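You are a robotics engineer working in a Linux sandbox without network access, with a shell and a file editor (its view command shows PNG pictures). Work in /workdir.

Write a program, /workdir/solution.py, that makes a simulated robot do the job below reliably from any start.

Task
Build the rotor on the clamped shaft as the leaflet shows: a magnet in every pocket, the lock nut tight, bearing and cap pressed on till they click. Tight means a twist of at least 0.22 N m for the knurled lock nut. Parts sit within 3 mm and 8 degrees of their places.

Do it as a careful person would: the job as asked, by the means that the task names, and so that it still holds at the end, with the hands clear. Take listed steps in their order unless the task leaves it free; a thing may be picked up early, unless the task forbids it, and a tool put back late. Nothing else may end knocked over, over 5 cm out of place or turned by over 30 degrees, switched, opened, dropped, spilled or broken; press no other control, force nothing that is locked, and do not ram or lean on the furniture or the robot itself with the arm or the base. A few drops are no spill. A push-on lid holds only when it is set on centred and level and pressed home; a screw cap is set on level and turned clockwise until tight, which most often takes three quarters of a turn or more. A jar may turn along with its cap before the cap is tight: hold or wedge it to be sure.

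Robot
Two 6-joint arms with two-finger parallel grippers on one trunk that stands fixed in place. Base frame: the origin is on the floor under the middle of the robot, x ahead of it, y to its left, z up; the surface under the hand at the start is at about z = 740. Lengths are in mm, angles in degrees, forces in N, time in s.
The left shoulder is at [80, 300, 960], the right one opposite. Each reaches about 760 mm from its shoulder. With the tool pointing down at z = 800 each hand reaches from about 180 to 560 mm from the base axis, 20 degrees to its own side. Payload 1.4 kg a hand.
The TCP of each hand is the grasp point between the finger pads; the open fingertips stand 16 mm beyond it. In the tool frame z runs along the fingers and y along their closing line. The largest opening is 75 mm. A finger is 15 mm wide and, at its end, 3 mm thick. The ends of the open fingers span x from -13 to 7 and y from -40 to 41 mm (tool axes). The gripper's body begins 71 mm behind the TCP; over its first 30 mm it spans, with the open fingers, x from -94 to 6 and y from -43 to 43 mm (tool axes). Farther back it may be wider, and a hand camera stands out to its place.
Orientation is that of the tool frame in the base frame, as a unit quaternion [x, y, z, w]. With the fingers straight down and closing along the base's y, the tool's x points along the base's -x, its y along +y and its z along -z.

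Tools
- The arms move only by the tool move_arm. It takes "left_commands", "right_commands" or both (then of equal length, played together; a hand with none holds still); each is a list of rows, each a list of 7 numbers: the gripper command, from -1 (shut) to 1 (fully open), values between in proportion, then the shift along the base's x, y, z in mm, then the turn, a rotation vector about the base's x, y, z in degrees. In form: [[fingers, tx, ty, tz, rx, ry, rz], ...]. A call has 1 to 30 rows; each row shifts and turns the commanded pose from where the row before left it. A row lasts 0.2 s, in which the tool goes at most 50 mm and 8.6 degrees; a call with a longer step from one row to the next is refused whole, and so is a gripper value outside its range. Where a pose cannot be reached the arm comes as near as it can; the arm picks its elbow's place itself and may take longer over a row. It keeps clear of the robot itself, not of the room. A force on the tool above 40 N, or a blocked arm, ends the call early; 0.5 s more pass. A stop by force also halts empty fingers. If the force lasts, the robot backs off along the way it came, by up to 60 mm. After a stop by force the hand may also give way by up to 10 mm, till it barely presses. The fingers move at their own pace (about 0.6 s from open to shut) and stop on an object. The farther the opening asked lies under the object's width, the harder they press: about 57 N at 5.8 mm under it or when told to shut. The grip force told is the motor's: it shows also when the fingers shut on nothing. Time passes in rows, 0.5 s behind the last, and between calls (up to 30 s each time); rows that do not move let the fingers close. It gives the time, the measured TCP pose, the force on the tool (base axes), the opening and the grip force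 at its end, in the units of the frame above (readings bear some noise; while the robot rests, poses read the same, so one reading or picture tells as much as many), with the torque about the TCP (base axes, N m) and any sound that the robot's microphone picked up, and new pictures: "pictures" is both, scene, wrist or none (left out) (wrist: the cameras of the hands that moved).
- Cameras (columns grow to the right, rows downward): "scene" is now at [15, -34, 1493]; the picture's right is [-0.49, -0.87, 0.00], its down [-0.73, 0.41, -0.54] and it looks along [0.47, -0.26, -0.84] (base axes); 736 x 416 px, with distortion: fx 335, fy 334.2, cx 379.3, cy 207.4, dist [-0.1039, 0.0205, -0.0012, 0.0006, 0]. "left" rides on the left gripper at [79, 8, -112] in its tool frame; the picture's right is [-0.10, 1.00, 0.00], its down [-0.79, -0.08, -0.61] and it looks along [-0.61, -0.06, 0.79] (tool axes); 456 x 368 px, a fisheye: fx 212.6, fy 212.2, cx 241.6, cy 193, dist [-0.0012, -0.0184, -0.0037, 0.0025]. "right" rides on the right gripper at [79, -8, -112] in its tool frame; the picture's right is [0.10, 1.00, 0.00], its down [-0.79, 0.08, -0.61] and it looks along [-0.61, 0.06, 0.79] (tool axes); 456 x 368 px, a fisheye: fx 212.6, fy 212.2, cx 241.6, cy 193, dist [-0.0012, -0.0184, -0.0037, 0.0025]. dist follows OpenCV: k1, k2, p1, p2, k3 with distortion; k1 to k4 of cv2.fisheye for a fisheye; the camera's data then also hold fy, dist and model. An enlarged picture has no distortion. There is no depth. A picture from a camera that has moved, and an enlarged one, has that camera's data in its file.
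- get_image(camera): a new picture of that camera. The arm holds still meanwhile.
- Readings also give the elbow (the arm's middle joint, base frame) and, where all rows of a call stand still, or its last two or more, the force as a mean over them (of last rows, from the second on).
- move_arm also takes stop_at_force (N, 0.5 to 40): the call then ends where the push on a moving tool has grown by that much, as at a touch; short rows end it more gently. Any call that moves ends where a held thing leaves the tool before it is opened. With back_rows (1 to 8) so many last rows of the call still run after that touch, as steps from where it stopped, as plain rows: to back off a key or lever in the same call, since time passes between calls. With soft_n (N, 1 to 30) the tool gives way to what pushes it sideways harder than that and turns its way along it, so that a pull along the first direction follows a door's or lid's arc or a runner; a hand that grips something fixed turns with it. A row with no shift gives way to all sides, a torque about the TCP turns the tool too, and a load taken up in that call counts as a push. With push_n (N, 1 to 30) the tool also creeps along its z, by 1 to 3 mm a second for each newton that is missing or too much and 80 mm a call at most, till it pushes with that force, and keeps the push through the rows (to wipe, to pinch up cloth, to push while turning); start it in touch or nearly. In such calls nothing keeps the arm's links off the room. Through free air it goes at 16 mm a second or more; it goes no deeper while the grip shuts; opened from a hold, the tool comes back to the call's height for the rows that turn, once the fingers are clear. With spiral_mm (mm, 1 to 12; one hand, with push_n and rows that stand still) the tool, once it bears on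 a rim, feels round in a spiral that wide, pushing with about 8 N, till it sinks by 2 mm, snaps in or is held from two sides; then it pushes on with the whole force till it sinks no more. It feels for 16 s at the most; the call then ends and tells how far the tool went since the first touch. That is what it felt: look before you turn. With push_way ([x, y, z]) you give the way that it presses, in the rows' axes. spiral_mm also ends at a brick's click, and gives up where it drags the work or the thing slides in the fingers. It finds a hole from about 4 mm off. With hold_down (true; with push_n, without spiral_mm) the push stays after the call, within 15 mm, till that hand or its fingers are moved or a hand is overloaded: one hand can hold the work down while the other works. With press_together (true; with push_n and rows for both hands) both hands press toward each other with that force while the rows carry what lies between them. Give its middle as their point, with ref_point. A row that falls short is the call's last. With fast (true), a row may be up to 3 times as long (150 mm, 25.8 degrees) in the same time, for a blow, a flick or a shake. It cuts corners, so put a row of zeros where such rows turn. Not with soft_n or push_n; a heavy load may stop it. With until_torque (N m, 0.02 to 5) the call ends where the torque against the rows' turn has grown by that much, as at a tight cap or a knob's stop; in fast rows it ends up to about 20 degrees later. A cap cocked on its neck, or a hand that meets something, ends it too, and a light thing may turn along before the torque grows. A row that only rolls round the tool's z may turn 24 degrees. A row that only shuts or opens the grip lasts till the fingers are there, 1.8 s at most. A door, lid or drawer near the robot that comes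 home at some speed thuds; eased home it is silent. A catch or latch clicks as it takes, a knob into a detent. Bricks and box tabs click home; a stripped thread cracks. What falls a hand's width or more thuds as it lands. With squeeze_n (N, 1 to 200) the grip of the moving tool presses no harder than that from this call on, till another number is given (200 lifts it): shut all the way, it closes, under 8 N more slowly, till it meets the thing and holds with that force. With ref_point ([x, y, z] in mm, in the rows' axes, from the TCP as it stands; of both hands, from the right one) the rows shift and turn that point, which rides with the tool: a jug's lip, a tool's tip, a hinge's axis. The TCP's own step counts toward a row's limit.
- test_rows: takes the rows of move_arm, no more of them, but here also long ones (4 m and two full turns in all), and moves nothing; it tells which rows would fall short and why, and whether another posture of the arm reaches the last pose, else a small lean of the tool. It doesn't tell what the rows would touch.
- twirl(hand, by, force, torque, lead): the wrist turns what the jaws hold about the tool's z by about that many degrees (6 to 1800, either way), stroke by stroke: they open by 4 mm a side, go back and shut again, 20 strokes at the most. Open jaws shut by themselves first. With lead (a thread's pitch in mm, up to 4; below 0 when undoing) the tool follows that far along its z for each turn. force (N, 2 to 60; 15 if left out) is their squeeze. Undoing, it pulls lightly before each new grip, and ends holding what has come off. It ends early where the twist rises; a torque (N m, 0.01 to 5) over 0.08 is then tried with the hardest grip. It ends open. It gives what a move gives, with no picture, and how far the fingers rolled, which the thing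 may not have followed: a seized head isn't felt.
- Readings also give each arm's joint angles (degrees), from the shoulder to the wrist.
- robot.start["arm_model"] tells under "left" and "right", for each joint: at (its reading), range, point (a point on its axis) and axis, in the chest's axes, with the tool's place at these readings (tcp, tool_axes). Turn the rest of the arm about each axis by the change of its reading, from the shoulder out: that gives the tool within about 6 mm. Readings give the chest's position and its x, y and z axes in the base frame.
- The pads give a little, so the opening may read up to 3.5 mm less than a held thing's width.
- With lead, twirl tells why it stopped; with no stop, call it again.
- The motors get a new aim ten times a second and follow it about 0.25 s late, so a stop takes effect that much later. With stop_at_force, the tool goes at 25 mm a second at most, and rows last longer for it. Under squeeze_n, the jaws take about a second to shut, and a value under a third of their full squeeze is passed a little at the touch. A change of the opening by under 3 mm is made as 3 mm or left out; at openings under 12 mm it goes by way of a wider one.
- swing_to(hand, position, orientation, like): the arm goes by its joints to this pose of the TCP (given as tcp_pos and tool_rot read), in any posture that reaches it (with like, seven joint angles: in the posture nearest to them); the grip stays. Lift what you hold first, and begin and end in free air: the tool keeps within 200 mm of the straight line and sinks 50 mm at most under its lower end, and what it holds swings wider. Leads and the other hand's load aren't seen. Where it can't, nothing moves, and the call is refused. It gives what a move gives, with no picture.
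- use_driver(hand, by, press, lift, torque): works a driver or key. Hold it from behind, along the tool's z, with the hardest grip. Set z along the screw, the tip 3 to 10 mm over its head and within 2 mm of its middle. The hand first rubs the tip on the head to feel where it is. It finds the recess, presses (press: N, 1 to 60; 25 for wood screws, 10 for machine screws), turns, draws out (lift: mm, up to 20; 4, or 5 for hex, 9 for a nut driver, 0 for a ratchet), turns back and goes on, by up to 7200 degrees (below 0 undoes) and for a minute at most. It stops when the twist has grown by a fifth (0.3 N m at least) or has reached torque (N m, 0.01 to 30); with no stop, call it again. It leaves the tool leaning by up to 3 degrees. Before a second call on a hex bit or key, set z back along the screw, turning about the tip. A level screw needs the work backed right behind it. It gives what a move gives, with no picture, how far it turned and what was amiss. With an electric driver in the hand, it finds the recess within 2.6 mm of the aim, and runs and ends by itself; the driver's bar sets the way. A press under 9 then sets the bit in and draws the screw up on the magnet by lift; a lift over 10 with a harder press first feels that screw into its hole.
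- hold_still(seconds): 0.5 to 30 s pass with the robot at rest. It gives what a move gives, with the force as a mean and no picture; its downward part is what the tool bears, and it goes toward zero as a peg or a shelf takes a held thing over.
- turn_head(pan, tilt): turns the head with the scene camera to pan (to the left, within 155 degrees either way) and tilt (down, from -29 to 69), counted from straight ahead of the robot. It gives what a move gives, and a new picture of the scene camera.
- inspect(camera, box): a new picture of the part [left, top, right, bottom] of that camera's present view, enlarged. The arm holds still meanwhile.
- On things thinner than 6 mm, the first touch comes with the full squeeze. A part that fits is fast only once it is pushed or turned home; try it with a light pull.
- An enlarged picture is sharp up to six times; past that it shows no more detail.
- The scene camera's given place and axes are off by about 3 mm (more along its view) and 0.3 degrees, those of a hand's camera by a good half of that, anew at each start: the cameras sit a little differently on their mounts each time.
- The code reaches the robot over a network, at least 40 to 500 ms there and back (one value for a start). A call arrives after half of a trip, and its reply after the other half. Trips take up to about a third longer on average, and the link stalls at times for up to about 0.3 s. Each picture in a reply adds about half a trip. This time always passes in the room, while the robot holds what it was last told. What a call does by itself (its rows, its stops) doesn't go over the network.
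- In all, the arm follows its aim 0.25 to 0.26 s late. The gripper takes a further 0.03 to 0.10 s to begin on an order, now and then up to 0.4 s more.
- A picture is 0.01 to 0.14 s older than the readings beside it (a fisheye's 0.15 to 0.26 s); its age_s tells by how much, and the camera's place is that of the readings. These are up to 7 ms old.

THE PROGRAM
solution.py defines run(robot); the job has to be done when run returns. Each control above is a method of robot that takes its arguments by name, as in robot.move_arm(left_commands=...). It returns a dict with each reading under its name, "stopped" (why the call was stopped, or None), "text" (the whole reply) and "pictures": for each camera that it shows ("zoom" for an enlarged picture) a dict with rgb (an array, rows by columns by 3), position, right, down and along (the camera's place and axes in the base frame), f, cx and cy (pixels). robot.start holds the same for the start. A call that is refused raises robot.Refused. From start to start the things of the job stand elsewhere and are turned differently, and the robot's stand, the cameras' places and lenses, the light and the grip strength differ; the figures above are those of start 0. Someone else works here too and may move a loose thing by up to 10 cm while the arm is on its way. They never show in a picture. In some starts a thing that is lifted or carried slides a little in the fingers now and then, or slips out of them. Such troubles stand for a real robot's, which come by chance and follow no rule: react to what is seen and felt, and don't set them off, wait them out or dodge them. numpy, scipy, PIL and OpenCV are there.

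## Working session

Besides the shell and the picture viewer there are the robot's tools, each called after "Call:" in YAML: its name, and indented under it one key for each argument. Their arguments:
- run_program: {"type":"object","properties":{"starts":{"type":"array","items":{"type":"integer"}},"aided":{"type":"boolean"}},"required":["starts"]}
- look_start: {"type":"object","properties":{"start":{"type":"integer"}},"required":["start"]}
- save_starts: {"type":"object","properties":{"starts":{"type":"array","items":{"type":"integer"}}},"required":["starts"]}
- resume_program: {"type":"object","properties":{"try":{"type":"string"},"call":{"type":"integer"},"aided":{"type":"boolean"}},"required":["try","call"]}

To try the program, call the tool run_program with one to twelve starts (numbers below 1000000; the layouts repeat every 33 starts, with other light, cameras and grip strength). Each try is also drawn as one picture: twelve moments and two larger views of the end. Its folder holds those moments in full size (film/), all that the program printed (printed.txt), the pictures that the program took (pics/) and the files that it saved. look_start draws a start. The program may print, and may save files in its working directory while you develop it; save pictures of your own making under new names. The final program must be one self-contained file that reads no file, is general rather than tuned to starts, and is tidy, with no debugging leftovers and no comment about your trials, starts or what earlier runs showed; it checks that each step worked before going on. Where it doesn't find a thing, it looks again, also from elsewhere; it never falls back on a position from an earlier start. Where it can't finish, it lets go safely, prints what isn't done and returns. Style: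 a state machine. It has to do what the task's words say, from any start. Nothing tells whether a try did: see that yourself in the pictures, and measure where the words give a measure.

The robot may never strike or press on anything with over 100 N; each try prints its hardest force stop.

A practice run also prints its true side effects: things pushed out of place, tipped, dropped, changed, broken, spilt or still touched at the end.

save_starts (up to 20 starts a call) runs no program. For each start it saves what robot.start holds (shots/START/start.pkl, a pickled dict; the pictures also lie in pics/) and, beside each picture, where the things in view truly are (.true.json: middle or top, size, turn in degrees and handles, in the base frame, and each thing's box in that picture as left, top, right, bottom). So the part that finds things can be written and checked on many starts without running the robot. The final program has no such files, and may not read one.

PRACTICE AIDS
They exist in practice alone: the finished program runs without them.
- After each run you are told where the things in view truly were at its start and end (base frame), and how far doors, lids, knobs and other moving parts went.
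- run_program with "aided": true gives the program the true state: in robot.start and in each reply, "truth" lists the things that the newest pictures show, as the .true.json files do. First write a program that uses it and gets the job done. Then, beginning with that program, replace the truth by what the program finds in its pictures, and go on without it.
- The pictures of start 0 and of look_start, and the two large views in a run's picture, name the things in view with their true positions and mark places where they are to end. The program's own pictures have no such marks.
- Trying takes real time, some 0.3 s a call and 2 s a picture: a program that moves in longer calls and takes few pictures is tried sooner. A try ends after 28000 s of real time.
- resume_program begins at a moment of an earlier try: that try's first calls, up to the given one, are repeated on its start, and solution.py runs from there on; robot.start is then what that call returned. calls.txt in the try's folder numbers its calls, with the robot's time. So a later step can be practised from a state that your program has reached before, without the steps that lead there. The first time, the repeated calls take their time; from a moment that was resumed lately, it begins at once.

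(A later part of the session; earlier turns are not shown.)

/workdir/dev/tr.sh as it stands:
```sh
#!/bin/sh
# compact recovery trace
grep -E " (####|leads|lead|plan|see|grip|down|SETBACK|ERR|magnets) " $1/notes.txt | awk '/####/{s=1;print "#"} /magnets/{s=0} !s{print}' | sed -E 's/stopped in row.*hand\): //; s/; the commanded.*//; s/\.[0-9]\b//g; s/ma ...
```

Call:
run_program:
  starts: [1,6]

```text
start 1: the program ran to its end; ended at 1004 s after 319 calls; force stops 0; side effects: none; picture: runs/053_start1/film.png
truly, at the start (base frame, mm): balance disc middle [495.0, -304.0, 759.0], turned -88.0 degrees; rotor core middle [244.0, -306.0, 753.0], turned -48.0 degrees; magnet block middle [397.0, 166.0, 759.0], turned -82.0 degrees; magnet block middle [403.0, 120.0, 759.0], turned -82.0 degrees; magnet block middle [409.0, 75.0, 759.0], turned -82.0 degrees; magnet block middle [415.0, 29.0, 759.0], turned -82.0 degrees; magnet block middle [451.0, 173.0, 759.0], turned -82.0 degrees; magnet block middle [457.0, 127.0, 759.0], turned -82.0 degrees; balance disc middle [498.0, -399.0, 759.0], turned -88.0 degrees; rotor core middle [365.0, -306.0, 757.0], turned -72.0 degrees; magnet block middle [463.0, 82.0, 759.0], turned -82.0 degrees; magnet block middle [469.0, 36.0, 759.0], turned -82.0 degrees; magnet block middle [506.0, 180.0, 759.0], turned -82.0 degrees; magnet block middle [512.0, 135.0, 759.0], turned -82.0 degrees; magnet block middle [518.0, 89.0, 759.0], turned -82.0 degrees; magnet block middle [524.0, 44.0, 759.0], turned -82.0 degrees
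truly, at the end (base frame, mm): balance disc middle [495.0, -304.0, 759.0], turned -88.0 degrees; rotor core middle [244.0, -306.0, 753.0], turned -48.0 degrees; magnet block middle [397.0, 166.0, 759.0], turned -82.0 degrees; magnet block middle [403.0, 120.0, 759.0], turned -82.0 degrees; magnet block middle [409.0, 75.0, 759.0], turned -82.0 degrees; magnet block middle [315.0, -509.0, 753.0], turned -51.0 degrees; magnet block middle [451.0, 173.0, 759.0], turned -82.0 degrees; magnet block middle [457.0, 127.0, 759.0], turned -82.0 degrees; balance disc middle [498.0, -399.0, 759.0], turned -88.0 degrees; rotor core middle [365.0, -306.0, 757.0], turned -72.0 degrees; magnet block middle [491.0, 91.0, 748.0], turned -58.0 degrees; magnet block middle [469.0, 36.0, 759.0], turned -82.0 degrees; magnet block middle [506.0, 180.0, 759.0], turned -82.0 degrees; magnet block middle [512.0, 135.0, 759.0], turned -82.0 degrees; magnet block middle [256.0, -55.0, 753.0], turned -70.0 degrees; magnet block middle [525.0, 33.0, 759.0], turned -83.0 degrees
lack [] fallen 0 0; kdir/dev/core.py", line 1455, in step
    return state()
  File "/workdir/dev/core.py", line 1666, in end_hunt
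    off = self.lost_at - pos(self.bench.seat_of(self.move.place))
                             ~~~~~~~~~~~~~~~~~~^^^^^^^^^^^^^^^^^
  File "/workdir/dev/core.py", line 1207, in seat_of
    if place.kind is MAGNET:
       ^^^^^^^^^^
AttributeError: 'NoneType' object has no attribute 'kind'

start 6: the program ran to its end; ended at 2602 s after 768 calls; force stops 0; side effects: ro magnet10 on the floor; ro magnet4 is still touched; picture: runs/053_start6/film.png
truly, at the start (base frame, mm): balance disc middle [533.0, -291.0, 759.0], turned -86.0 degrees; rotor core middle [593.0, 0.0, 753.0], turned 39.0 degrees; magnet block middle [359.0, 220.0, 759.0], turned -72.0 degrees; magnet block middle [373.0, 176.0, 759.0], turned -72.0 degrees; magnet block middle [387.0, 133.0, 759.0], turned -72.0 degrees; magnet block middle [402.0, 89.0, 759.0], turned -72.0 degrees; magnet block middle [411.0, 237.0, 759.0], turned -72.0 degrees; magnet block middle [425.0, 194.0, 759.0], turned -72.0 degrees; balance disc middle [541.0, -386.0, 759.0], turned -86.0 degrees; rotor core middle [340.0, -483.0, 753.0], turned 100.0 degrees; magnet block middle [439.0, 150.0, 759.0], turned -72.0 degrees; magnet block middle [454.0, 106.0, 759.0], turned -72.0 degrees; magnet block middle [463.0, 254.0, 759.0], turned -72.0 degrees; magnet block middle [477.0, 211.0, 759.0], turned -72.0 degrees; magnet block middle [492.0, 167.0, 759.0], turned -72.0 degrees; magnet block middle [506.0, 123.0, 759.0], turned -72.0 degrees
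truly, at the end (base frame, mm): balance disc middle [533.0, -291.0, 759.0], turned -86.0 degrees; rotor core middle [593.0, 0.0, 753.0], turned 39.0 degrees; magnet block middle [362.0, 215.0, 759.0], turned -71.0 degrees; magnet block middle [320.0, 101.0, 753.0], turned 30.0 degrees; magnet block middle [400.0, 103.0, 755.0], turned 43.0 degrees; magnet block middle [407.0, 80.0, 759.0], turned -71.0 degrees; magnet block middle [146.0, -562.0, 934.0], turned 15.0 degrees; magnet block middle [276.0, -27.0, 753.0], turned 169.0 degrees; balance disc middle [556.0, -350.0, 754.0], turned -173.0 degrees; rotor core middle [340.0, -483.0, 753.0], turned 100.0 degrees; magnet block middle [443.0, 145.0, 759.0], turned -71.0 degrees; magnet block middle [458.0, 102.0, 759.0], turned -71.0 degrees; magnet block middle [465.0, 250.0, 759.0], turned -71.0 degrees; magnet block middle [480.0, 207.0, 759.0], turned -71.0 degrees; magnet block middle [110.0, 441.0, 9.0], turned 74.0 degrees; magnet block middle [359.0, 494.0, 753.0], turned 30.0 degrees
lack [] fallen 0 0; lack [] fallen 0 0; lack ['magnet'] fallen 0 5; lack ['magnet'] fallen 1 5;
```

```bash
cd /workdir; dev/tr.sh runs/053_start1 100 | head -70
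```

```text
24 ms 12 [458 112 740 y7 t-0,-0]
52 leads []
#
109 ms 10 [457 112 740 y7 t-0,-0]
109 leads [('m', [573, 120, 748]), ('m', [278, 25, 748]), ('m', [352, -171, 748]), ('m', [396, 33, 7
116 lead m 1.00 [583 113 739 y82 t-34,46]
123 lead m 0.89 [267 24 742 y-179 t56,9]
123 plan m 6.72 L [-13 -0 27 y-0 t36,0] [583 113 739 y82 t-34,46]
126 see m 1.00 [0 0 -0 y-0 t0,-0]
135 grip 16.70 [2 -0 -2 y0 t0,0] [-0  0  0]
143 down [249 -43 736 y-160 t-0,-0] 736.29
147 plan m 7.61 L [-14 -0 13 y-0 t57,0] [293 28 741 y-179 t-56,-9]
150 see m 0.91 [-0 -0 0 y-0 t-0,-0]
160 grip 16.70 [-0 1 -3 y0 t0,0] [-1.   0  3]
167 down [354 50 741 y-40 t-28,-49] 738.42
171 plan m 5.30 R [-13 -0 27 y-0 t36,0] [354 50 742 y-40 t-28,-49]
176 see m 0.82 [-1 1 -0 y-0 t-0,-0]
185 grip 16.70 [-1 -0 -0 y0 t0,0] [0.  0 1. ]
193 down [310 -501 740 y-139 t-0,0] 739.97
197 plan disc 0.00 R [-1 0 14 y180 t9,0] [494 -388 757 y0 t-0,0] None False
#
253 ms 10 [457 112 740 y7 t-0,0]
253 leads [('m', [532, 40, 748]), ('m', [495, 103, 748]), ('m', [352, -171, 748]), ('m', [396, 31, 7
260 lead m 0.56 [523 34 744 y-172 t-2,27]
266 lead m 0.97 [475 96 746 y7 t48,30]
273 lead m 0.48 [353 -178 750 y-179 t1,57]
281 lead m 0.55 [401 28 734 y8 t23,2]
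288 lead m 0.36 [397 -92 785 y141 t4,0]
294 lead m 0.52 [386 -107 769 y-169 t-26,-6]
300 lead m 0.45 [411 -133 774 y-152 t-26,-19]
307 lead m 0.41 [378 -127 765 y-163 t-6,27]
313 lead m 0.45 [395 -129 773 y175 t-26,2]
```

```bash
cd /workdir && wc -l src/*.py && cat build.sh && cat dev/sol_full.py && cat dev/tr.sh && ls runs | tail -8
```

```text
   153 src/p1_geometry.py
   213 src/p2_vision.py
   306 src/p3_parts.py
   100 src/p4_head.py
   222 src/p5_arm.py
   430 src/p6_bench.py
   761 src/p7_job.py
  2185 total
#!/bin/sh
cd /workdir; cat src/p*.py | sed 's/^def run(robot):/def run_job(robot):/' > dev/core.py
import sys; sys.path.insert(0,'/workdir/dev')
from run import *
def run(robot):
    robot,job,state,note=setup(robot)
    try: drive(robot,job,state,note)
    except Exception: print(traceback.format_exc()[-300:])
    print('left',len(job.todo),'setbacks',job.setbacks)
#!/bin/sh
# compact recovery trace
grep -E " (####|leads|lead|plan|see|grip|down|SETBACK|ERR|magnets) " $1/notes.txt | awk '/####/{s=1;print "#"} /magnets/{s=0} !s{print}' | sed -E 's/stopped in row.*hand\): //; s/; the commanded.*//; s/\.[0-9]\b//g; s/magnet/m/g; s/ None True//; s/right/R/; s/left/L/' | awk '$2=="lead"{if(++n%2==0)next} {print}' | cut -c1-${2:-110}
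051_start1
051_start6
051_start8
051_start9
052_start1
052_start6
053_start1
053_start6
```

```bash
cd /workdir && cat src/p7*.py
```

```text
# ------------------------------------------------------------------- the job

TIGHT = 0.6
PATIENCE = 9
NUT_LEANS = (25, 15, 35, 5, 45)
# Where a magnet's leading corner is set down in the pocket; then where that corner is aimed, how far the magnet is
# still tipped, and the force on it.
LANDING = np.array([0.3, 5.5, 0.0])
PUSHES = [(1.5, 6.5, 1, (0.5, 0.5, -2.5)), (2.5, 9, 1, (1.5, 1, -3)), (2.5, 9, 1, (2, 2.5, -3)),
          (2.5, 9, 0.5, (1, 2.5, -3)), (2.5, 9, 0, (0, 1.5, -3.5)), (2.5, 9, 0, (0, 0, -4)),
          (2.5, 9, 0, (-2, -2, -3)), (2.5, 9, 0, (2, -2, -3)), (2.5, 9, 0, (-2, 2.5, -3)), (2.5, 9, 0, (0, 0, -4))]


class Job:
    """A state machine: each state is a method that returns the next state, or None at the end."""

    def __init__(self, robot):
        self.robot = robot
        self.arms = [Arm(robot, 1), Arm(robot, -1)]
        self.head = Head(robot)
        self.todo = leaflet_order()
        self.bench = self.arm = self.move = self.held = self.base = self.top = None
        self.resume = self.lost_at = self.trouble = None
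        self.leads, self.doubted = [], []
        self.arranged = self.looked_behind = False
        self.strokes = self.setbacks = 0

    def step(self, state):
        """Runs a state. After a setback the robot recovers, unless too many have come in a row."""
        try:
            return state()
        except (Setback, self.robot.Refused) as trouble:
            note("SETBACK", trouble)
            self.setbacks, self.trouble = self.setbacks + 1, str(trouble)
            if state == self.give_up:
                return None
            return self.recover if self.setbacks <= PATIENCE else self.give_up

    @property
    def kind(self):
        return self.move.thing.kind

    @property
    def plate(self):
        return self.bench.plate

    # ---- moving between places

    def come_over(self, arm, tool):
        """Brings the hand to a pose by way of the free air over it."""
        if self.arm is not arm:
            self.clear_view()
        self.arm = arm
        column = arm.column(tool)[::-1]
        arm.move(*arm.route(arm.pose(), column[0]), *column, tool, speed=200.0, rest=1)

    def withdraw(self):
        self.arm.move(*[pose for pose in self.arm.column(self.arm.pose()) if pose is not None], speed=120.0)

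    def rise(self, height):
        """Brings the fingertips up to a height over the bench, in steps that the hand must be seen to follow."""
        arm = self.arm
        for step in (12, 25, 100):
            step = min(step, TABLE + height - apply(arm.pose(), [0, 0, 16])[2])
            if step > 2:
                before = arm.pose()[2, 3]
                arm.lift(step, speed=max(30.0, 1.5 * step))
                if arm.pose()[2, 3] < before + step - 12:
                    arm.relax()
                    raise Setback("the %s hand is caught" % arm.name)

    def clear_view(self):
        if self.arm is not None:
            self.arm.sag[:] = 0
            self.arm.travel(self.arm.parking())
        self.arm = None

    def part_pose(self):
        """Where the held part is."""
        return self.arm.pose() @ self.held

    def tool_for(self, pose):
        return pose @ inv(self.held)

    def holding(self):
        return self.held is not None and self.arm.holds(self.kind.width(inv(self.held)))

    # ---- states: finding things

    def start(self):
        """Finds the shaft and the parts, and lets each arm learn its errors from the shaft's plate."""
        for arm in self.arms:
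            arm.swing(arm.parking())
        self.head.aim()
        for pan in (-8, 8, 0):
            self.head.survey()
            plate = self.head.find_plate()
            note("plate", plate.share)
            if plate.share > 0.45:
                break
            self.head.aim(pan)
        else:
            raise Setback("the shaft is not to be seen")
        self.bench = Bench(self.head, plate.pose)
        self.first_stock()
        for arm in self.arms:
            self.arm = arm
            if not arm.calibrate(self.plate):
                self.bench = None
                raise Setback("the %s hand camera does not see the shaft's plate" % arm.name)
            self.clear_view()
        return self.hunt

    def lacking(self):
        """The kinds of which fewer parts are known than are still needed."""
        kinds = [place.kind for place in self.todo]
        known = [thing.kind for thing in self.bench.things]
        return [kind for kind in dict.fromkeys(kinds) if known.count(kind) < kinds.count(kind)]

    def vacant(self, point, room):
        return all(np.linalg.norm(thing.middle - point) > room for thing in self.bench.things)

    def forget(self, thing):
        """Strikes a thing off the stock. Whatever shows in its place later has to be examined."""
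        self.bench.things.remove(thing)
        self.doubted.append(thing.middle)

    def first_stock(self):
        bench = self.bench
        for kind in (CORE, DISC, BEARING, CAP, NUT):
            for score, pose in self.head.scan(kind, 5):
                apart = np.hypot(*(pos(pose) - pos(self.plate))[:2])
                if kind in self.lacking() and apart > 45 and self.vacant(pos(pose), 32):
                    match = find_part(self.head.close_up(pos(pose), kind.radius + 25), kind, pose, 6, rise=0.5)
                    note("stock", kind.name, score, match.share, match.pose)
                    if match.share + score > 1.0:
                        bench.things.append(Thing(kind, match.pose))
        bench.pegs = [[*thing.middle[:2], 14, TABLE + 22] for thing in bench.things if thing.kind is DISC]
        self.count_magnets()

    def count_magnets(self):
        tray = self.head.find_tray()
        self.bench.set_tray(tray)
        for thing in [Thing(MAGNET, pose) for pose in self.head.find_magnets(tray)]:
            if self.vacant(thing.middle, 20) and all(np.linalg.norm(thing.middle - at) > 20 for at in self.doubted):
                self.bench.things.append(thing)
        note("magnets", sum(thing.kind is MAGNET for thing in self.bench.things), tray)

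    def take_stock(self):
        """Looks the bench over again, and forgets the things that are not where they were."""
        self.head.survey()
        note("overview", shot=self.head.view)
        self.bench.things = [thing for thing in self.bench.things if (thing.kind is not MAGNET or thing.examined)
                             and self.head.still_sees(thing.kind, thing.pose)]
        if any(place.kind is MAGNET for place in self.todo):
            self.count_magnets()
        return self.hunt

    def hunt(self):
        """Lists where lost parts may be: wherever the head sees something like them, and on the rotor."""
        self.leads, self.looked_behind = [], False
        for kind in self.lacking():
            points = patches(self.head.view, kind, self.bench.hulls(), self.head.beyond)
            if kind is not MAGNET:
                likely = [kind.middle(pose) for score, pose in self.head.scan(kind, 4) if score > 0.4]
                likely = [point for point in likely if self.vacant(point, 25)]
                points = likely + [point for point in points if all(np.linalg.norm(point - at) > 25 for at in likely)]
            self.leads += [(kind, [point], 16) for point in points]
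        if self.lost_at is not None and self.kind in self.lacking():
            first = np.hypot(*(self.lost_at - pos(self.plate))[:2]) < 45
            self.leads = self.rotor_leads() + self.leads if first else self.leads + self.rotor_leads()
        note("leads", [(kind.name, points[0].round().tolist()) for kind, points, _ in self.leads])
        return self.follow_lead

    def rotor_leads(self):
        if self.kind is not MAGNET:
            heights = np.arange(self.todo[0].stack, TIP + 4, 12) + self.kind.height / 2
            return [(self.kind, [apply(self.plate, [0, 0, height]) for height in heights], 10)]
        points = [apply(self.plate @ rot_z(way), [19, 0, self.bench.stack + 7]) for way in range(0, 360, 72)]
        return [(MAGNET, [point], 15) for point in sorted(points, key=lambda at: np.linalg.norm(at - self.lost_at))]

    def follow_lead(self):
        """Looks at the next likely place from two sides with a hand camera."""
        self.leads = [lead for lead in self.leads if lead[0] in self.lacking()]
        if not self.leads:
            return self.look_behind if self.lacking() and not self.looked_behind else self.end_hunt
        kind, points, reach = self.leads.pop(0)
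        shots = self.look_from_two_sides(points, kind.radius + reach + 8)
        matches = [match for point in points if shots for match in find_fallen(shots, kind, point, reach)]
        matches = [match for match in matches if self.may_lie(kind, match.pose)]
        match = max(matches, key=lambda match: match.share, default=Match(None, 0.0))
        for shot in shots: note("lead", kind.name, match.share, match.pose, shot=shot, match=match if matches else None, edges=fallen_edges(kind, shot.eye(match.pose)) if matches else None)
        if match.share < 0.58:
            return self.follow_lead
        pose = kind.squared(match.pose, 6 if kind is MAGNET else 3)
        return self.admit(Thing(kind, turned_to_mark(shots[-1], pose) if kind is CORE else pose, examined=True))

    def look_from_two_sides(self, points, radius, distances=(100, 140, 180)):
        lookouts, shots = self.bench.lookouts(self.arms, np.mean(points, 0), distances), []
        for view in lookouts[1] if lookouts else ():
            self.come_over(lookouts[0], view)
            shots.append(self.arm.look([point + radius * way for point in points for way in (*np.eye(3), *-np.eye(3))]))
            self.withdraw()
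        return shots

    def may_lie(self, kind, pose):
        """Whether a part in this pose would be neither a known thing nor sunk in the bench or the rotor."""
        middle, top = kind.middle(pose), self.bench.stack if kind is MAGNET else self.todo[0].stack
        floor = top if np.hypot(*(middle - pos(self.plate))[:2]) < 24 and top > FLANGE - 1 else 0
        return middle[2] > TABLE + floor - 2 and self.vacant(middle, max(6.0, kind.height / 3))

    def admit(self, thing):
        """Takes a part that was found into the stock, unless it has dropped into its place by itself."""
        place, off = self.todo[0], pos(inv(self.plate) @ thing.pose)
        if thing.kind is place.kind and thing.kind in (DISC, CORE) and np.hypot(*off[:2]) < 5:
            if place.stack > SHOULDER - 8 and off[2] < SHOULDER + 5:
                self.base = self.plate
                return self.centre_disc
            if abs(off[2] - place.stack) < 4:
                self.complete(place)
                return self.follow_lead
        self.bench.things.append(thing)
        return self.follow_lead

    def look_behind(self):
        """Looks with a hand camera at what the rotor hides from the head."""
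        self.looked_behind = True
        away = unit((pos(self.plate) - pos(self.head.view.pose)) * [1, 1, 0])
        point = [*(pos(self.plate) + 55 * away)[:2], TABLE + 8]
        for shot in self.look_from_two_sides([np.array(point)], 75, (180, 210)):
            note("behind", shot=shot)
            for kind in self.lacking():
                for patch in patches(shot, kind, self.bench.hulls()):
                    if np.linalg.norm(patch - point) < 85 and all(
                            lead[0] is not kind or np.linalg.norm(lead[1][0] - patch) > 15 for lead in self.leads):
                        self.leads.append((kind, [patch], 16))
        return self.follow_lead

    def end_hunt(self):
        """A magnet that was lost right over its pocket and lies nowhere else has dropped into the pocket."""
        if self.lost_at is not None and self.kind is MAGNET and MAGNET in self.lacking() and not self.move.relay:
            off = self.lost_at - pos(self.bench.seat_of(self.move.place))
            if np.hypot(*off[:2]) < 12 and off[2] < 35:
                self.complete(self.move.place)
        self.lost_at = None
        return self.choose

    # ---- states: setbacks

    def recover(self):
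        """Frees the hand. It goes on with a part that it still holds; else the bench is looked over again."""
        arm = self.arm
        if arm is not None:
            if self.held is not None and not self.holding():
                self.lost_at, self.held = self.kind.middle(self.part_pose()), None
            arm.relax()
            if self.holding() and self.move.tries < 6:
                self.move.tries += 1
                self.rise(TIP + 30)
                return self.carry
            if arm.jaws == 0 and arm.width > 1:
                self.let_go(min(arm.width + 8, 75))
            self.rise(TIP + 12)
            self.withdraw()
        if self.resume is not None:
            return self.resume
        self.clear_view()
        return self.start if self.bench is None else self.take_stock

    def give_up(self):
        """Sets down what the hand holds and takes the hand out of the way."""
        if self.arm is not None:
            self.arm.relax()
            if self.holding():
                self.rise(TIP + 30)
                self.set_down(self.move.thing.pose)
            self.let_go(min(self.arm.width + 8, 75))
            self.rise(TIP + 12)
            self.withdraw()
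        return self.finish

    # ---- states: choosing and picking

    def planner(self, kind):
        return Planner(self.bench, self.arms, kind)

    def due(self):
        """The places that may be filled next."""
        return [place for place in self.todo if (place.kind, place.stack) == (self.todo[0].kind, self.todo[0].stack)]

    def choose(self):
        """Picks the next move. Parts that need a stop on the bench get it early, while the rotor is still low."""
        if not self.todo:
            return self.finish
        moves = [Rescue(self.bench, self.arms, thing).move() for thing in self.bench.things if thing.fallen]
        moves = [move for move in moves if np.isfinite(move.cost)]
        if not moves and not self.arranged:
            moves = [move for kind in (CORE, NUT, BEARING, CAP, DISC)
                     for move in self.planner(kind).moves(self.todo) if move.relay and np.isfinite(move.cost)]
            self.arranged = not moves
        moves = moves or [move for move in self.planner(self.todo[0].kind).moves(self.todo, self.due())
                          if np.isfinite(move.cost)]
        if not moves:
            raise Setback("no %s is to be seen and reached" % self.todo[0].kind.name)
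        self.move = move = min(moves, key=lambda move: move.cost)
        note("plan", self.kind.name, move.cost, move.arm.name, move.grip, move.thing.pose, move.place and move.place.pocket, move.relay)
        return self.approach

    def sight_thing(self, thing, reach, rise):
        """Corrects a thing's pose by the hand camera. Tells whether the thing was seen."""
        kind = thing.kind
< truncated lines 312-453 >
...""
        shot = self.arm.look_at(apply(self.plate, [0, 0, 10]), 85)
        edges = plate_edges(None)
        _, pose = search(shot, edges, self.plate, 6 * shot.scale(pos(self.plate)), 1.5)[0]
        match = fit(shot, edges, pose, [3, 3, 2, 0.3, 0.3, 1], (5, 4, 3, 2, 2), self.plate)
        note("plate", match.share, inv(self.plate) @ match.pose, shot=shot, edges=edges, match=match)
        self.base = upright(pos(match.pose), yaw_of(match.pose)) if match.share > 0.35 else self.plate

    def sight_seated(self, place, sigma, reach=4.0):
        """Fits the part that should be in this place. Gives the match and the place's pose."""
        kind, seat = place.kind, raised(self.base, place.stack)
        shot = self.arm.look_at(apply(seat, [0, 0, kind.height]), kind.radius + 8)
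        edges = kind.edges(shot.eye(seat))
        _, pose = search(shot, edges, seat, reach * shot.scale(pos(seat)), 2.0)[0]
        match = refit(shot, kind, pose, sigma, seat, edges)
        note("seated", kind.name, match.share, inv(seat) @ match.pose, shot=shot, edges=edges, match=match)
        return match, seat

    def line_up(self):
        """Hovers the held part over the shaft, and finds the axis at the rotor's top."""
        self.base = self.plate
        self.come_over(self.arm, self.tool_at(TIP + 14))
        self.arm.steer(self.tool_at(TIP + 12))
        self.measure_held()
        self.sight_plate()
        if self.top is not None:
            match, seat = self.sight_seated(self.top, [2, 2, 0.05, 0.05, 0.05, 1])
            if match.share > 0.3:
                self.base = shift(*(pos(match.pose) - pos(seat))[:2]) @ self.base

    def work_past(self, step):
        """Lowers the held part past a step of the shaft. Where it rests on the step, it is rubbed to and fro."""
        arm = self.arm
        arm.move(self.tool_at(step - 5), speed=15.0)
        way = heading(pos(self.base) - pos(self.part_pose()))
        note("touch", step, inv(self.base) @ self.part_pose(), arm.force)
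        for stroke in range(8):
            along = rot_z(way + 205 * stroke)[:3, 0]
            for reach in (6, 9, 12, 15):
                if self.height() < step - 2.5:
                    return
                arm.move(self.tool_at(step - 4.5, reach * along[:2], reach * (-1) ** stroke / 2), speed=20.0)
                note("rub", stroke, reach, inv(self.base) @ self.part_pose(), arm.force)
                if (pos(self.part_pose()) - pos(self.base)) @ along > 2.5:
                    break
        raise Setback("the %s does not go onto the shaft" % self.kind.name)

    def slide_on(self):
        """Lowers a disc or a core over the shaft, as far as the hand can follow it."""
        arm, kind, seat = self.arm, self.kind, self.move.place.stack
        self.line_up()
        arm.descend(self.tool_at(0), (TIP + 6, 130, 118, 110))
        note("over", inv(self.base) @ self.part_pose())
        if seat > SHOULDER - 8:
            arm.move(self.tool_at(seat - 2), speed=15.0)
            self.resume = self.centre_disc
            self.let_go(kind.opening)
            return self.centre_disc
        self.work_past(SHOULDER)
        lowest = TIP - 74 / -self.tool_at(0)[2, 2] - kind.grip - 7.5
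        arm.move(self.tool_at(SHOULDER - 10), self.tool_at(lowest - 3 if lowest > seat + 3 else seat - 8), speed=25.0)
        note("low", inv(self.base) @ self.part_pose())
        self.let_go(kind.opening)
        return self.check_seat

    def sweep(self, arm, kind, height, leans):
        """The widest run of facings, falling, in which the arm can hold a part on the shaft: a function and the run."""
        best = None
        for lean in leans:
            def tool(facing, sink=0.0, lean=lean):
                return upright(pos(self.base) + (height - sink) * UP) @ grip_pose(kind, facing, lean)

            facings = arm.radial(pos(self.base)) + np.arange(90, -91, -5)
            free = "".join("-+"[min(arm.margin(raised(tool(facing), h)) for h in (0, 25)) > 3] for facing in facings)
            run = max(free.split("-"), key=len)
            spare = max(0, len(run) - 25) // 2
            run = facings[free.index(run) + spare:][:min(len(run), 25)]
            if best is None or len(run) > len(best[1]):
                best = tool, run
        if len(best[1]) < 5:
            raise Setback("the hand cannot turn about the shaft")
        return best

    def centre_disc(self):
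        """Closes the jaws round the top disc and the core under it, which draws the disc off the shaft's shoulder."""
        arm, facing, self.resume = self.arm, yaw_of(self.arm.pose()) + 180, None
        self.lost_at = pos(self.plate)
        self.rise(SHOULDER + 25)
        tool, facings = self.sweep(arm, DISC, self.move.place.stack - 6, (15, 25, 35, 45))
        tool = tool(max(facings[1:-1], key=lambda other: abs(np.sin(np.radians(other - facing)))))
        arm.set_jaws(72)
        arm.travel(raised(tool, 30))
        arm.descend(tool, (20, 8, 0))
        arm.set_jaws(0)
        note("squeeze", arm.width)
        self.let_go(72)
        return self.check_seat

    def check_seat(self):
        """Looks whether the part has come to lie in its place."""
        place = self.move.place
        self.rise(max(self.arm.pose()[2, 3] - TABLE + 14, 122))
        self.sight_plate()
        match, seat = self.sight_seated(place, [0.5, 0.5, 4, 1, 1, 2], 7.0)
        if place.kind in (DISC, CORE) and (match.share < 0.45 or abs(match.pose[2, 3] - seat[2, 3]) > 3.2):
            self.lost_at = pos(seat)
            raise Setback("the %s does not lie in its place" % place.kind.name)
        return self.place_done

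    def sight_pocket(self):
        """The pose of the pocket that is being filled as the working arm sees it, and how much of its rim shows."""
        place = self.move.place
        guess = self.plate @ shift(z=place.stack - CORE.height)
        shot = self.arm.look_at(apply(guess, [0, 0, CORE.height]), 36)
        edges = core_edges(None)
        _, pose = search(shot, edges, guess, 7 * shot.scale(pos(guess)), 2.0)[0]
        match = max((fit(shot, edges, pose @ rot_z(turn), [3, 3, 1.5, 0.5, 0.5, 3], (8, 5, 3, 2, 2), guess)
                     for turn in (0, -5, 5)), key=lambda match: match.share)
        note("core", match.share, inv(guess) @ match.pose, shot=shot, edges=edges, match=match)
        pocket = match.pose @ rot_z(60 * place.pocket) @ shift(POCKET_RADIUS, 0, CORE.height)
        if match.share < 0.4:
            return self.bench.seat_of(place), 0.0
        return pocket, np.split(match.hits, 6)[place.pocket].mean()

    def insert_magnet(self):
        arm, place = self.arm, self.move.place
        over = self.tool_for(raised(self.bench.seat_of(place), 18))
        entries = [entry for cost, entry in self.bench.entries(arm, place, inv(self.held)) if np.isfinite(cost)]
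        self.come_over(arm, raised(over, 4))
        for entry in (entries * 2)[:2]:
            arm.steer(over)
            self.measure_held()
            pocket, _ = self.sight_pocket()
            if self.feel_into(pocket, entry):
                self.release_magnet(pocket)
                return self.check_pocket
            arm.move(self.tool_for(raised(pocket, 4)), self.tool_for(raised(pocket, 15)), speed=30.0)
        raise Setback("the magnet does not go into its pocket")

    def release_magnet(self, pocket):
        """Opens the jaws a little. A finger on the shaft's side is tipped away from it, so that it cannot jam."""
        arm, width = self.arm, MAGNET.width(inv(self.held))
        arm.move(self.tool_for(raised(pocket, -9)), speed=20.0)
        note("in", inv(pocket) @ self.part_pose())
        tipped = turned(arm.pose(), apply(arm.pose(), [0, 0, 12]), 7 * pocket[:3, 1] * (width < 9))
        arm.sag[:], arm.jaws, self.held, self.resume = 0, width + 8, None, self.check_pocket
        arm.move(arm.pose(), tipped, speed=35.0)
        note("open", arm.width, arm.force, arm.reply[arm.name + "_wrist_torque"])
        self.rise(TIP + 12)

    def feel_into(self, pocket, entry):
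        """Dips a corner of the magnet into the pocket, draws it into the pocket's corner and rights the magnet."""
        def corner():
            return apply(inv(pocket) @ self.part_pose(), entry.corner) * entry.mirror

        arm = self.arm
        arm.descend(self.tool_for(pocket @ entry.pose(LANDING)), (12, 7, 3))
        note("over", corner(), self.move.place.pocket, arm.name, MAGNET.width(inv(self.held)), tilt_of(self.held @ rot_x(180)), entry.mirror[1])
        arm.move(self.tool_for(pocket @ entry.pose(LANDING - 2.5 * UP)), speed=15.0)
        note("push", corner())
        for x, y, tipped, force in PUSHES:
            arm.press(self.tool_for(pocket @ entry.pose((x, y, min(corner()[2], -1)), tipped)),
                      apply(self.held, entry.corner * tipped), pocket[:3, :3] @ (entry.mirror * force))
            note("push", corner(), arm.force @ pocket[:3, :3])
            if tipped == 0 and corner()[2] < -6.5:
                return True
            if np.abs(corner()[:2] - [2.5, 9]).max() > 7:
                break
        return False

    def check_pocket(self):
        """Looks from where the shaft does not hide the pocket. A magnet that stands out hides the pocket's rim."""
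        arm, place = self.arm, self.move.place
        seat = self.bench.seat_of(place)
        rim = apply(seat, [[-2.8, y, 1] for y in (-9, 0, 9)])
        for turn in (0, 30, -30, 55, -55, 80, -80):
            view = arm.within_reach(seat @ rot_z(turn) @ inv(seat) @ arm.pose())
            if view is not None and self.bench.unhidden(pos(view @ arm.mount), rim, place.stack):
                arm.move(view, rest=1)
                break
        pocket, shown = self.sight_pocket()
        note("rim", turn, shown)
        self.move.checks += 1
        if shown < 0.7 and self.move.checks < 3:
            return self.tap_magnet
        if shown < 0.4:
            self.resume, self.lost_at = None, pos(seat)
            raise Setback("the magnet is not home in its pocket")
        return self.place_done

    def tap_magnet(self):
        """Pushes a magnet that has stuck in its pocket down with the shut fingertips."""
        arm, grip = self.arm, self.move.seated_grip
        arm.set_jaws(0)
        arm.travel(raised(self.bench.seat_of(self.move.place) @ grip, TIP - self.move.place.stack))
        tool = raised(self.sight_pocket()[0] @ grip, -MAGNET.grip)
        arm.descend(tool, (40, 30, 22))
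        arm.move(raised(tool, -5), speed=15.0)
        self.rise(TIP + 12)
        return self.check_pocket

    def complete(self, place):
        self.todo.remove(place)
        self.setbacks, self.resume, self.lost_at = 0, None, None
        if place.kind is not MAGNET:
            self.top = place
        if place.kind in (DISC, CORE):
            self.bench.stack = place.stack + place.kind.height

    def place_done(self):
        self.complete(self.move.place)
        self.withdraw()
        return self.choose

    def start_nut(self):
        """Sets the nut on the start of the thread."""
        self.line_up()
        self.arm.descend(self.tool_at(0), (TIP + 6, 139, 135))
        self.work_past(SEAT)
        self.work_past(THREAD)
        self.arm.move(self.tool_at(THREAD - 13), speed=15.0)
        note("nut", inv(self.base) @ self.part_pose(), self.arm.force)
        self.strokes, self.resume = 0, self.regain_nut
        self.let_go(NUT.opening)
        return self.run_down

    def regain_nut(self):
        """Brings the open hand down round the nut on the thread again."""
        tool, facings = self.sweep(self.arm, NUT, self.move.place.stack + 2.5, NUT_LEANS)
        self.arm.set_jaws(NUT.opening)
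        self.come_over(self.arm, raised(tool(facings[0]), HOVER))
        self.arm.descend(tool(facings[0]), (25, 12))
        return self.run_down

    def grip_nut(self):
        """Grips the nut as far back as the hand can turn. Gives the stroke's poses and facings as sweep does."""
        arm = self.arm
        tool, facings = self.sweep(arm, NUT, self.move.place.stack + 2.5, NUT_LEANS)
        back = facings[facings > facings[0] - wrap(facings[0] - yaw_of(arm.pose()) - 180) % 360][::-1]
        arm.move(*[tool(facing, -2) for facing in back], tool(facings[0]), speed=100.0)
        arm.steer(tool(facings[0]))
        arm.steer(tool(facings[0]))
        arm.set_jaws(0)
        if not arm.holds(2 * NUT.radius):
            raise Setback("the grip on the nut missed")
        return tool, facings

    def run_down(self):
        """Turns the nut clockwise by one stroke."""
        self.strokes += 1
        if self.strokes > 70:
            raise Setback("the nut does not come tight")
        tool, facings = self.grip_nut()
        reply = self.arm.move(*[tool(facing, 2) for facing in facings[1:]], speed=70.0, until_torque=0.35)
        note("stroke", self.strokes, len(facings), self.arm.pose()[2, 3], reply["stopped"] is not None)
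        self.let_go(NUT.opening)
        return self.tighten if reply["stopped"] else self.run_down

    def tighten(self):
        """Turns on in small steps till the twist is well over what is asked, friction and all."""
        arm, twists = self.arm, [0.0]
        tool, facings = self.grip_nut()
        for facing in np.arange(facings[0], facings[-1], -3.0):
            twists.append(arm.move(tool(facing, 1), speed=30.0, rest=2)[arm.name + "_wrist_torque"][2])
            if np.mean(twists[-2:]) > TIGHT:
                break
        note("twists", np.array(twists))
        self.let_go(NUT.opening)
        return self.check_seat if np.mean(twists[-2:]) > TIGHT else self.run_down

    def press_on(self):
        """Sets the bearing or the cap on its seat and presses harder and harder till it clicks."""
        arm, seat = self.arm, self.move.place.stack
        step = SEAT if self.kind is BEARING else TIP
        self.line_up()
        arm.descend(self.tool_at(0), (TIP + 8, step + 4, step + 2))
        self.work_past(step)
        clicked = False
        for force in range(4, 37, 4):
            clicked = "heard" in arm.press(self.tool_at(seat), pos(self.held), -force * UP, rest=1)
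            note("press", force, inv(self.base) @ self.part_pose(), arm.force, arm.reply.get("heard"))
            if clicked or arm.force[2] > 32:
                break
        arm.move(self.tool_at(seat - 2), speed=60.0)
        note("eased", inv(self.base) @ self.part_pose(), arm.force)
        if not clicked:
            raise Setback("the %s did not click" % self.kind.name)
        self.let_go(self.kind.opening)
        return self.check_seat

    def finish(self):
        self.clear_view()


def run(robot):
    job = Job(robot)
    state = job.start
    while state is not None:
        state = job.step(state)
    if job.todo:
        print("Not done: %s (%s)" % (", ".join(place.kind.name for place in job.todo), job.trouble))
    else:
        print("The rotor is built.")


def note(*items, **things):
    pass
```

```bash
cd /workdir && sed -n 308,456p src/p7*.py
```

```text
    def sight_thing(self, thing, reach, rise):
        """Corrects a thing's pose by the hand camera. Tells whether the thing was seen."""
        kind = thing.kind
        shot = self.arm.look_at(thing.middle, kind.radius + reach + 2)
        if thing.fallen:
            _, pose = slide_fallen(shot, kind, thing.pose, reach - 6)
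            match = refit_fallen(shot, kind, pose, [1.5, 1.5, 1.5, 1, 1, 1])
            match.pose = shift(*kind.middle(match.pose) - thing.middle) @ thing.pose
        else:
            match = find_part(shot, kind, thing.pose, reach, rise)
        note("see", kind.name, match.share, inv(thing.pose) @ match.pose, shot=shot, edges=(fallen_edges(kind, shot.eye(match.pose)) if thing.fallen else kind.edges(shot.eye(match.pose))), match=match)
        seen = match.share > (0.45 if thing.fallen else 0.55)
        if seen:
            thing.pose = match.pose
        return seen

    def approach(self):
        """Brings the open hand over the thing, and looks whether it is still there."""
        arm, thing, grip, kind = self.move.arm, self.move.thing, self.move.grip, self.kind
        opening = kind.width(grip) + RESCUE_PLAY if thing.fallen else kind.opening
        if arm.jaws != opening:
            arm.set_jaws(opening)
        arm.sag[:] = 0
        self.come_over(arm, self.bench.viewpoint(arm, thing, grip))
        if not self.sight_thing(thing, 18, 3.0):
            self.forget(thing)
            raise Setback("the %s is not where it was" % kind.name)
        return self.pick

    def pick(self):
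        """Grips the thing and lifts it. For a fallen one the fingertips feel down to what it lies on."""
        arm, thing, grip, kind = self.move.arm, self.move.thing, self.move.grip, self.kind
        self.bench.misses.append(thing.pose @ grip)
        if thing.fallen:
            self.withdraw()
            self.come_over(arm, raised(thing.pose @ grip, HOVER))
            arm.descend(thing.pose @ grip, (HOVER, 26, 16, 9, 5))
            arm.move(raised(thing.pose @ grip, -4), speed=15.0)
        else:
            if kind is MAGNET:
                arm.move(arm.within_reach(raised(thing.pose @ grip, 75)))
            arm.descend(thing.pose @ grip, (HOVER, 26, 14))
            self.sight_thing(thing, 5, 1.5)
            arm.descend(thing.pose @ grip, (6, 0))
        held = inv(arm.pose()) @ thing.pose
        arm.set_jaws(0)
        note("grip", arm.width, shift(*pos(arm.pose()) - pos(thing.pose @ grip)), arm.force)
        self.forget(thing)
        if not arm.holds(kind.width(grip)):
            raise Setback("the grip on the %s missed" % kind.name)
        self.held = held
        arm.lift(30)
        self.withdraw()
        self.bench.misses.pop()
        return self.carry

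    def carry(self):
        """Checks the grip that was really got, and settles where the part goes with it."""
        move, kind, bench = self.move, self.kind, self.bench
        if not self.holding():
            raise Setback("the %s is not in the hand" % kind.name)
        if move.thing.fallen:
            return self.put_down
        self.measure_held()
        if not move.relay and move.tries < 4:
            options = [(bench.placing_cost(self.arm, place, rot_z(turn) @ inv(self.held))
                        + 4 * (place is not move.place), place, turn)
                       for place in self.due() for turn in range(0, 360, kind.symmetry)]
            cost, place, turn = min(options, key=lambda option: option[0])
            note("carry", cost, place.pocket, turn)
            if np.isfinite(cost):
                move.place, self.held = place, self.held @ rot_z(-turn)
                move.seated_grip = inv(self.held)
                return {MAGNET: self.insert_magnet, NUT: self.start_nut, BEARING: self.press_on,
                        CAP: self.press_on}.get(kind, self.slide_on)
        return self.put_down

    def measure_held(self):
        arm, kind = self.arm, self.kind
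        shot = arm.look_at(apply(self.part_pose(), [0, 0, kind.height / 2]), kind.radius + 13)
        guess = shot.tool @ self.held
        edges = magnet_edges(shot.eye(guess), held=True) if kind is MAGNET else kind.edges(shot.eye(guess))
        _, shifted = search(shot, edges, guess, 7 * shot.scale(pos(guess)), 2.5)[0]
        ray = unit(pos(guess) - pos(shot.pose))
        starts = [guess] + [shift(*farther * ray) @ shifted for farther in (-4, 0, 4)]
        matches = [refit(shot, kind, pose, [3, 3, 3, 2, 2, 2], guess, edges) for pose in starts]
        if kind is not MAGNET and max(match.share for match in matches) < 0.8:
            for angle in (-14, -7, 7, 14):
                tilted = turned(guess, kind.middle(guess), angle * shot.tool[:3, 1])
                _, pose = slide_fallen(shot, kind, tilted, 6)
                matches.append(refit(shot, kind, pose, [3, 3, 3, 3, 3, 2], tilted))
                matches[-1].share -= 0.1
        match = max(matches, key=lambda match: match.share - 0.015 * np.linalg.norm(pos(match.pose) - pos(guess)))
        note("held", match.share, inv(guess) @ match.pose, shot=shot, edges=edges, match=match)
        if not self.holding():
            raise Setback("the %s is not in the hand" % kind.name)
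        if match.share > 0.6:
            self.held = inv(shot.tool) @ match.pose

    def let_go(self, opening):
        self.arm.relax()
        self.held = None
        self.arm.set_jaws(opening)

    def set_down(self, pose):
        """Sets the held part down and lifts the hand off it. Gives the part's pose."""
        arm, tool = self.arm, self.tool_for(pose)
        self.come_over(arm, raised(tool, HOVER))
        arm.descend(tool, (24, 12, 5))
        arm.move(raised(tool, -5), speed=15.0)
        pose = self.part_pose()
        note("down", pose, self.kind.corners(pose)[:, 2].min())
        self.let_go(max(self.kind.opening, arm.width + RESCUE_PLAY))
        arm.lift(30)
        self.withdraw()
        return pose

    def put_down(self):
        """Sets the part on the bench, for the other hand or for another grip."""
        thing, kind, grip = self.move.thing, self.kind, inv(self.held)
        if thing.fallen:
            _, pose = Rescue(self.bench, self.arms, thing).rest_for(self.arm, grip)
        else:
            pose = self.planner(kind).stop_for(self.arm, grip, self.move.place)
        if pose is None:
            raise Setback("there is no room to put the %s down" % kind.name)
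        thing.pose = kind.grounded(kind.squared(self.set_down(pose), 40))
        thing.relays, thing.examined = thing.relays + 1, True
        self.bench.things.append(thing)
        if thing.relays > 6:
            raise Setback("no grip takes the %s to its place" % kind.name)
        return self.choose

    # ---- states: building

    def height(self):
        """The height of the held part's underside over the bench."""
        return self.part_pose()[2, 3] - self.base[2, 3]

    def tool_at(self, height, aside=(0.0, 0.0), turn=0.0):
        """The tool's pose that has the held part on the shaft's axis at this height."""
        return self.tool_for(shift(*aside, height) @ self.base @ rot_z(turn))

    def sight_plate(self):
        """Sets base, the plate's pose as the working arm sees it from where it is."""
        shot = self.arm.look_at(apply(self.plate, [0, 0, 10]), 85)
        edges = plate_edges(None)
        _, pose = search(shot, edges, self.plate, 6 * shot.scale(pos(self.plate)), 1.5)[0]
```

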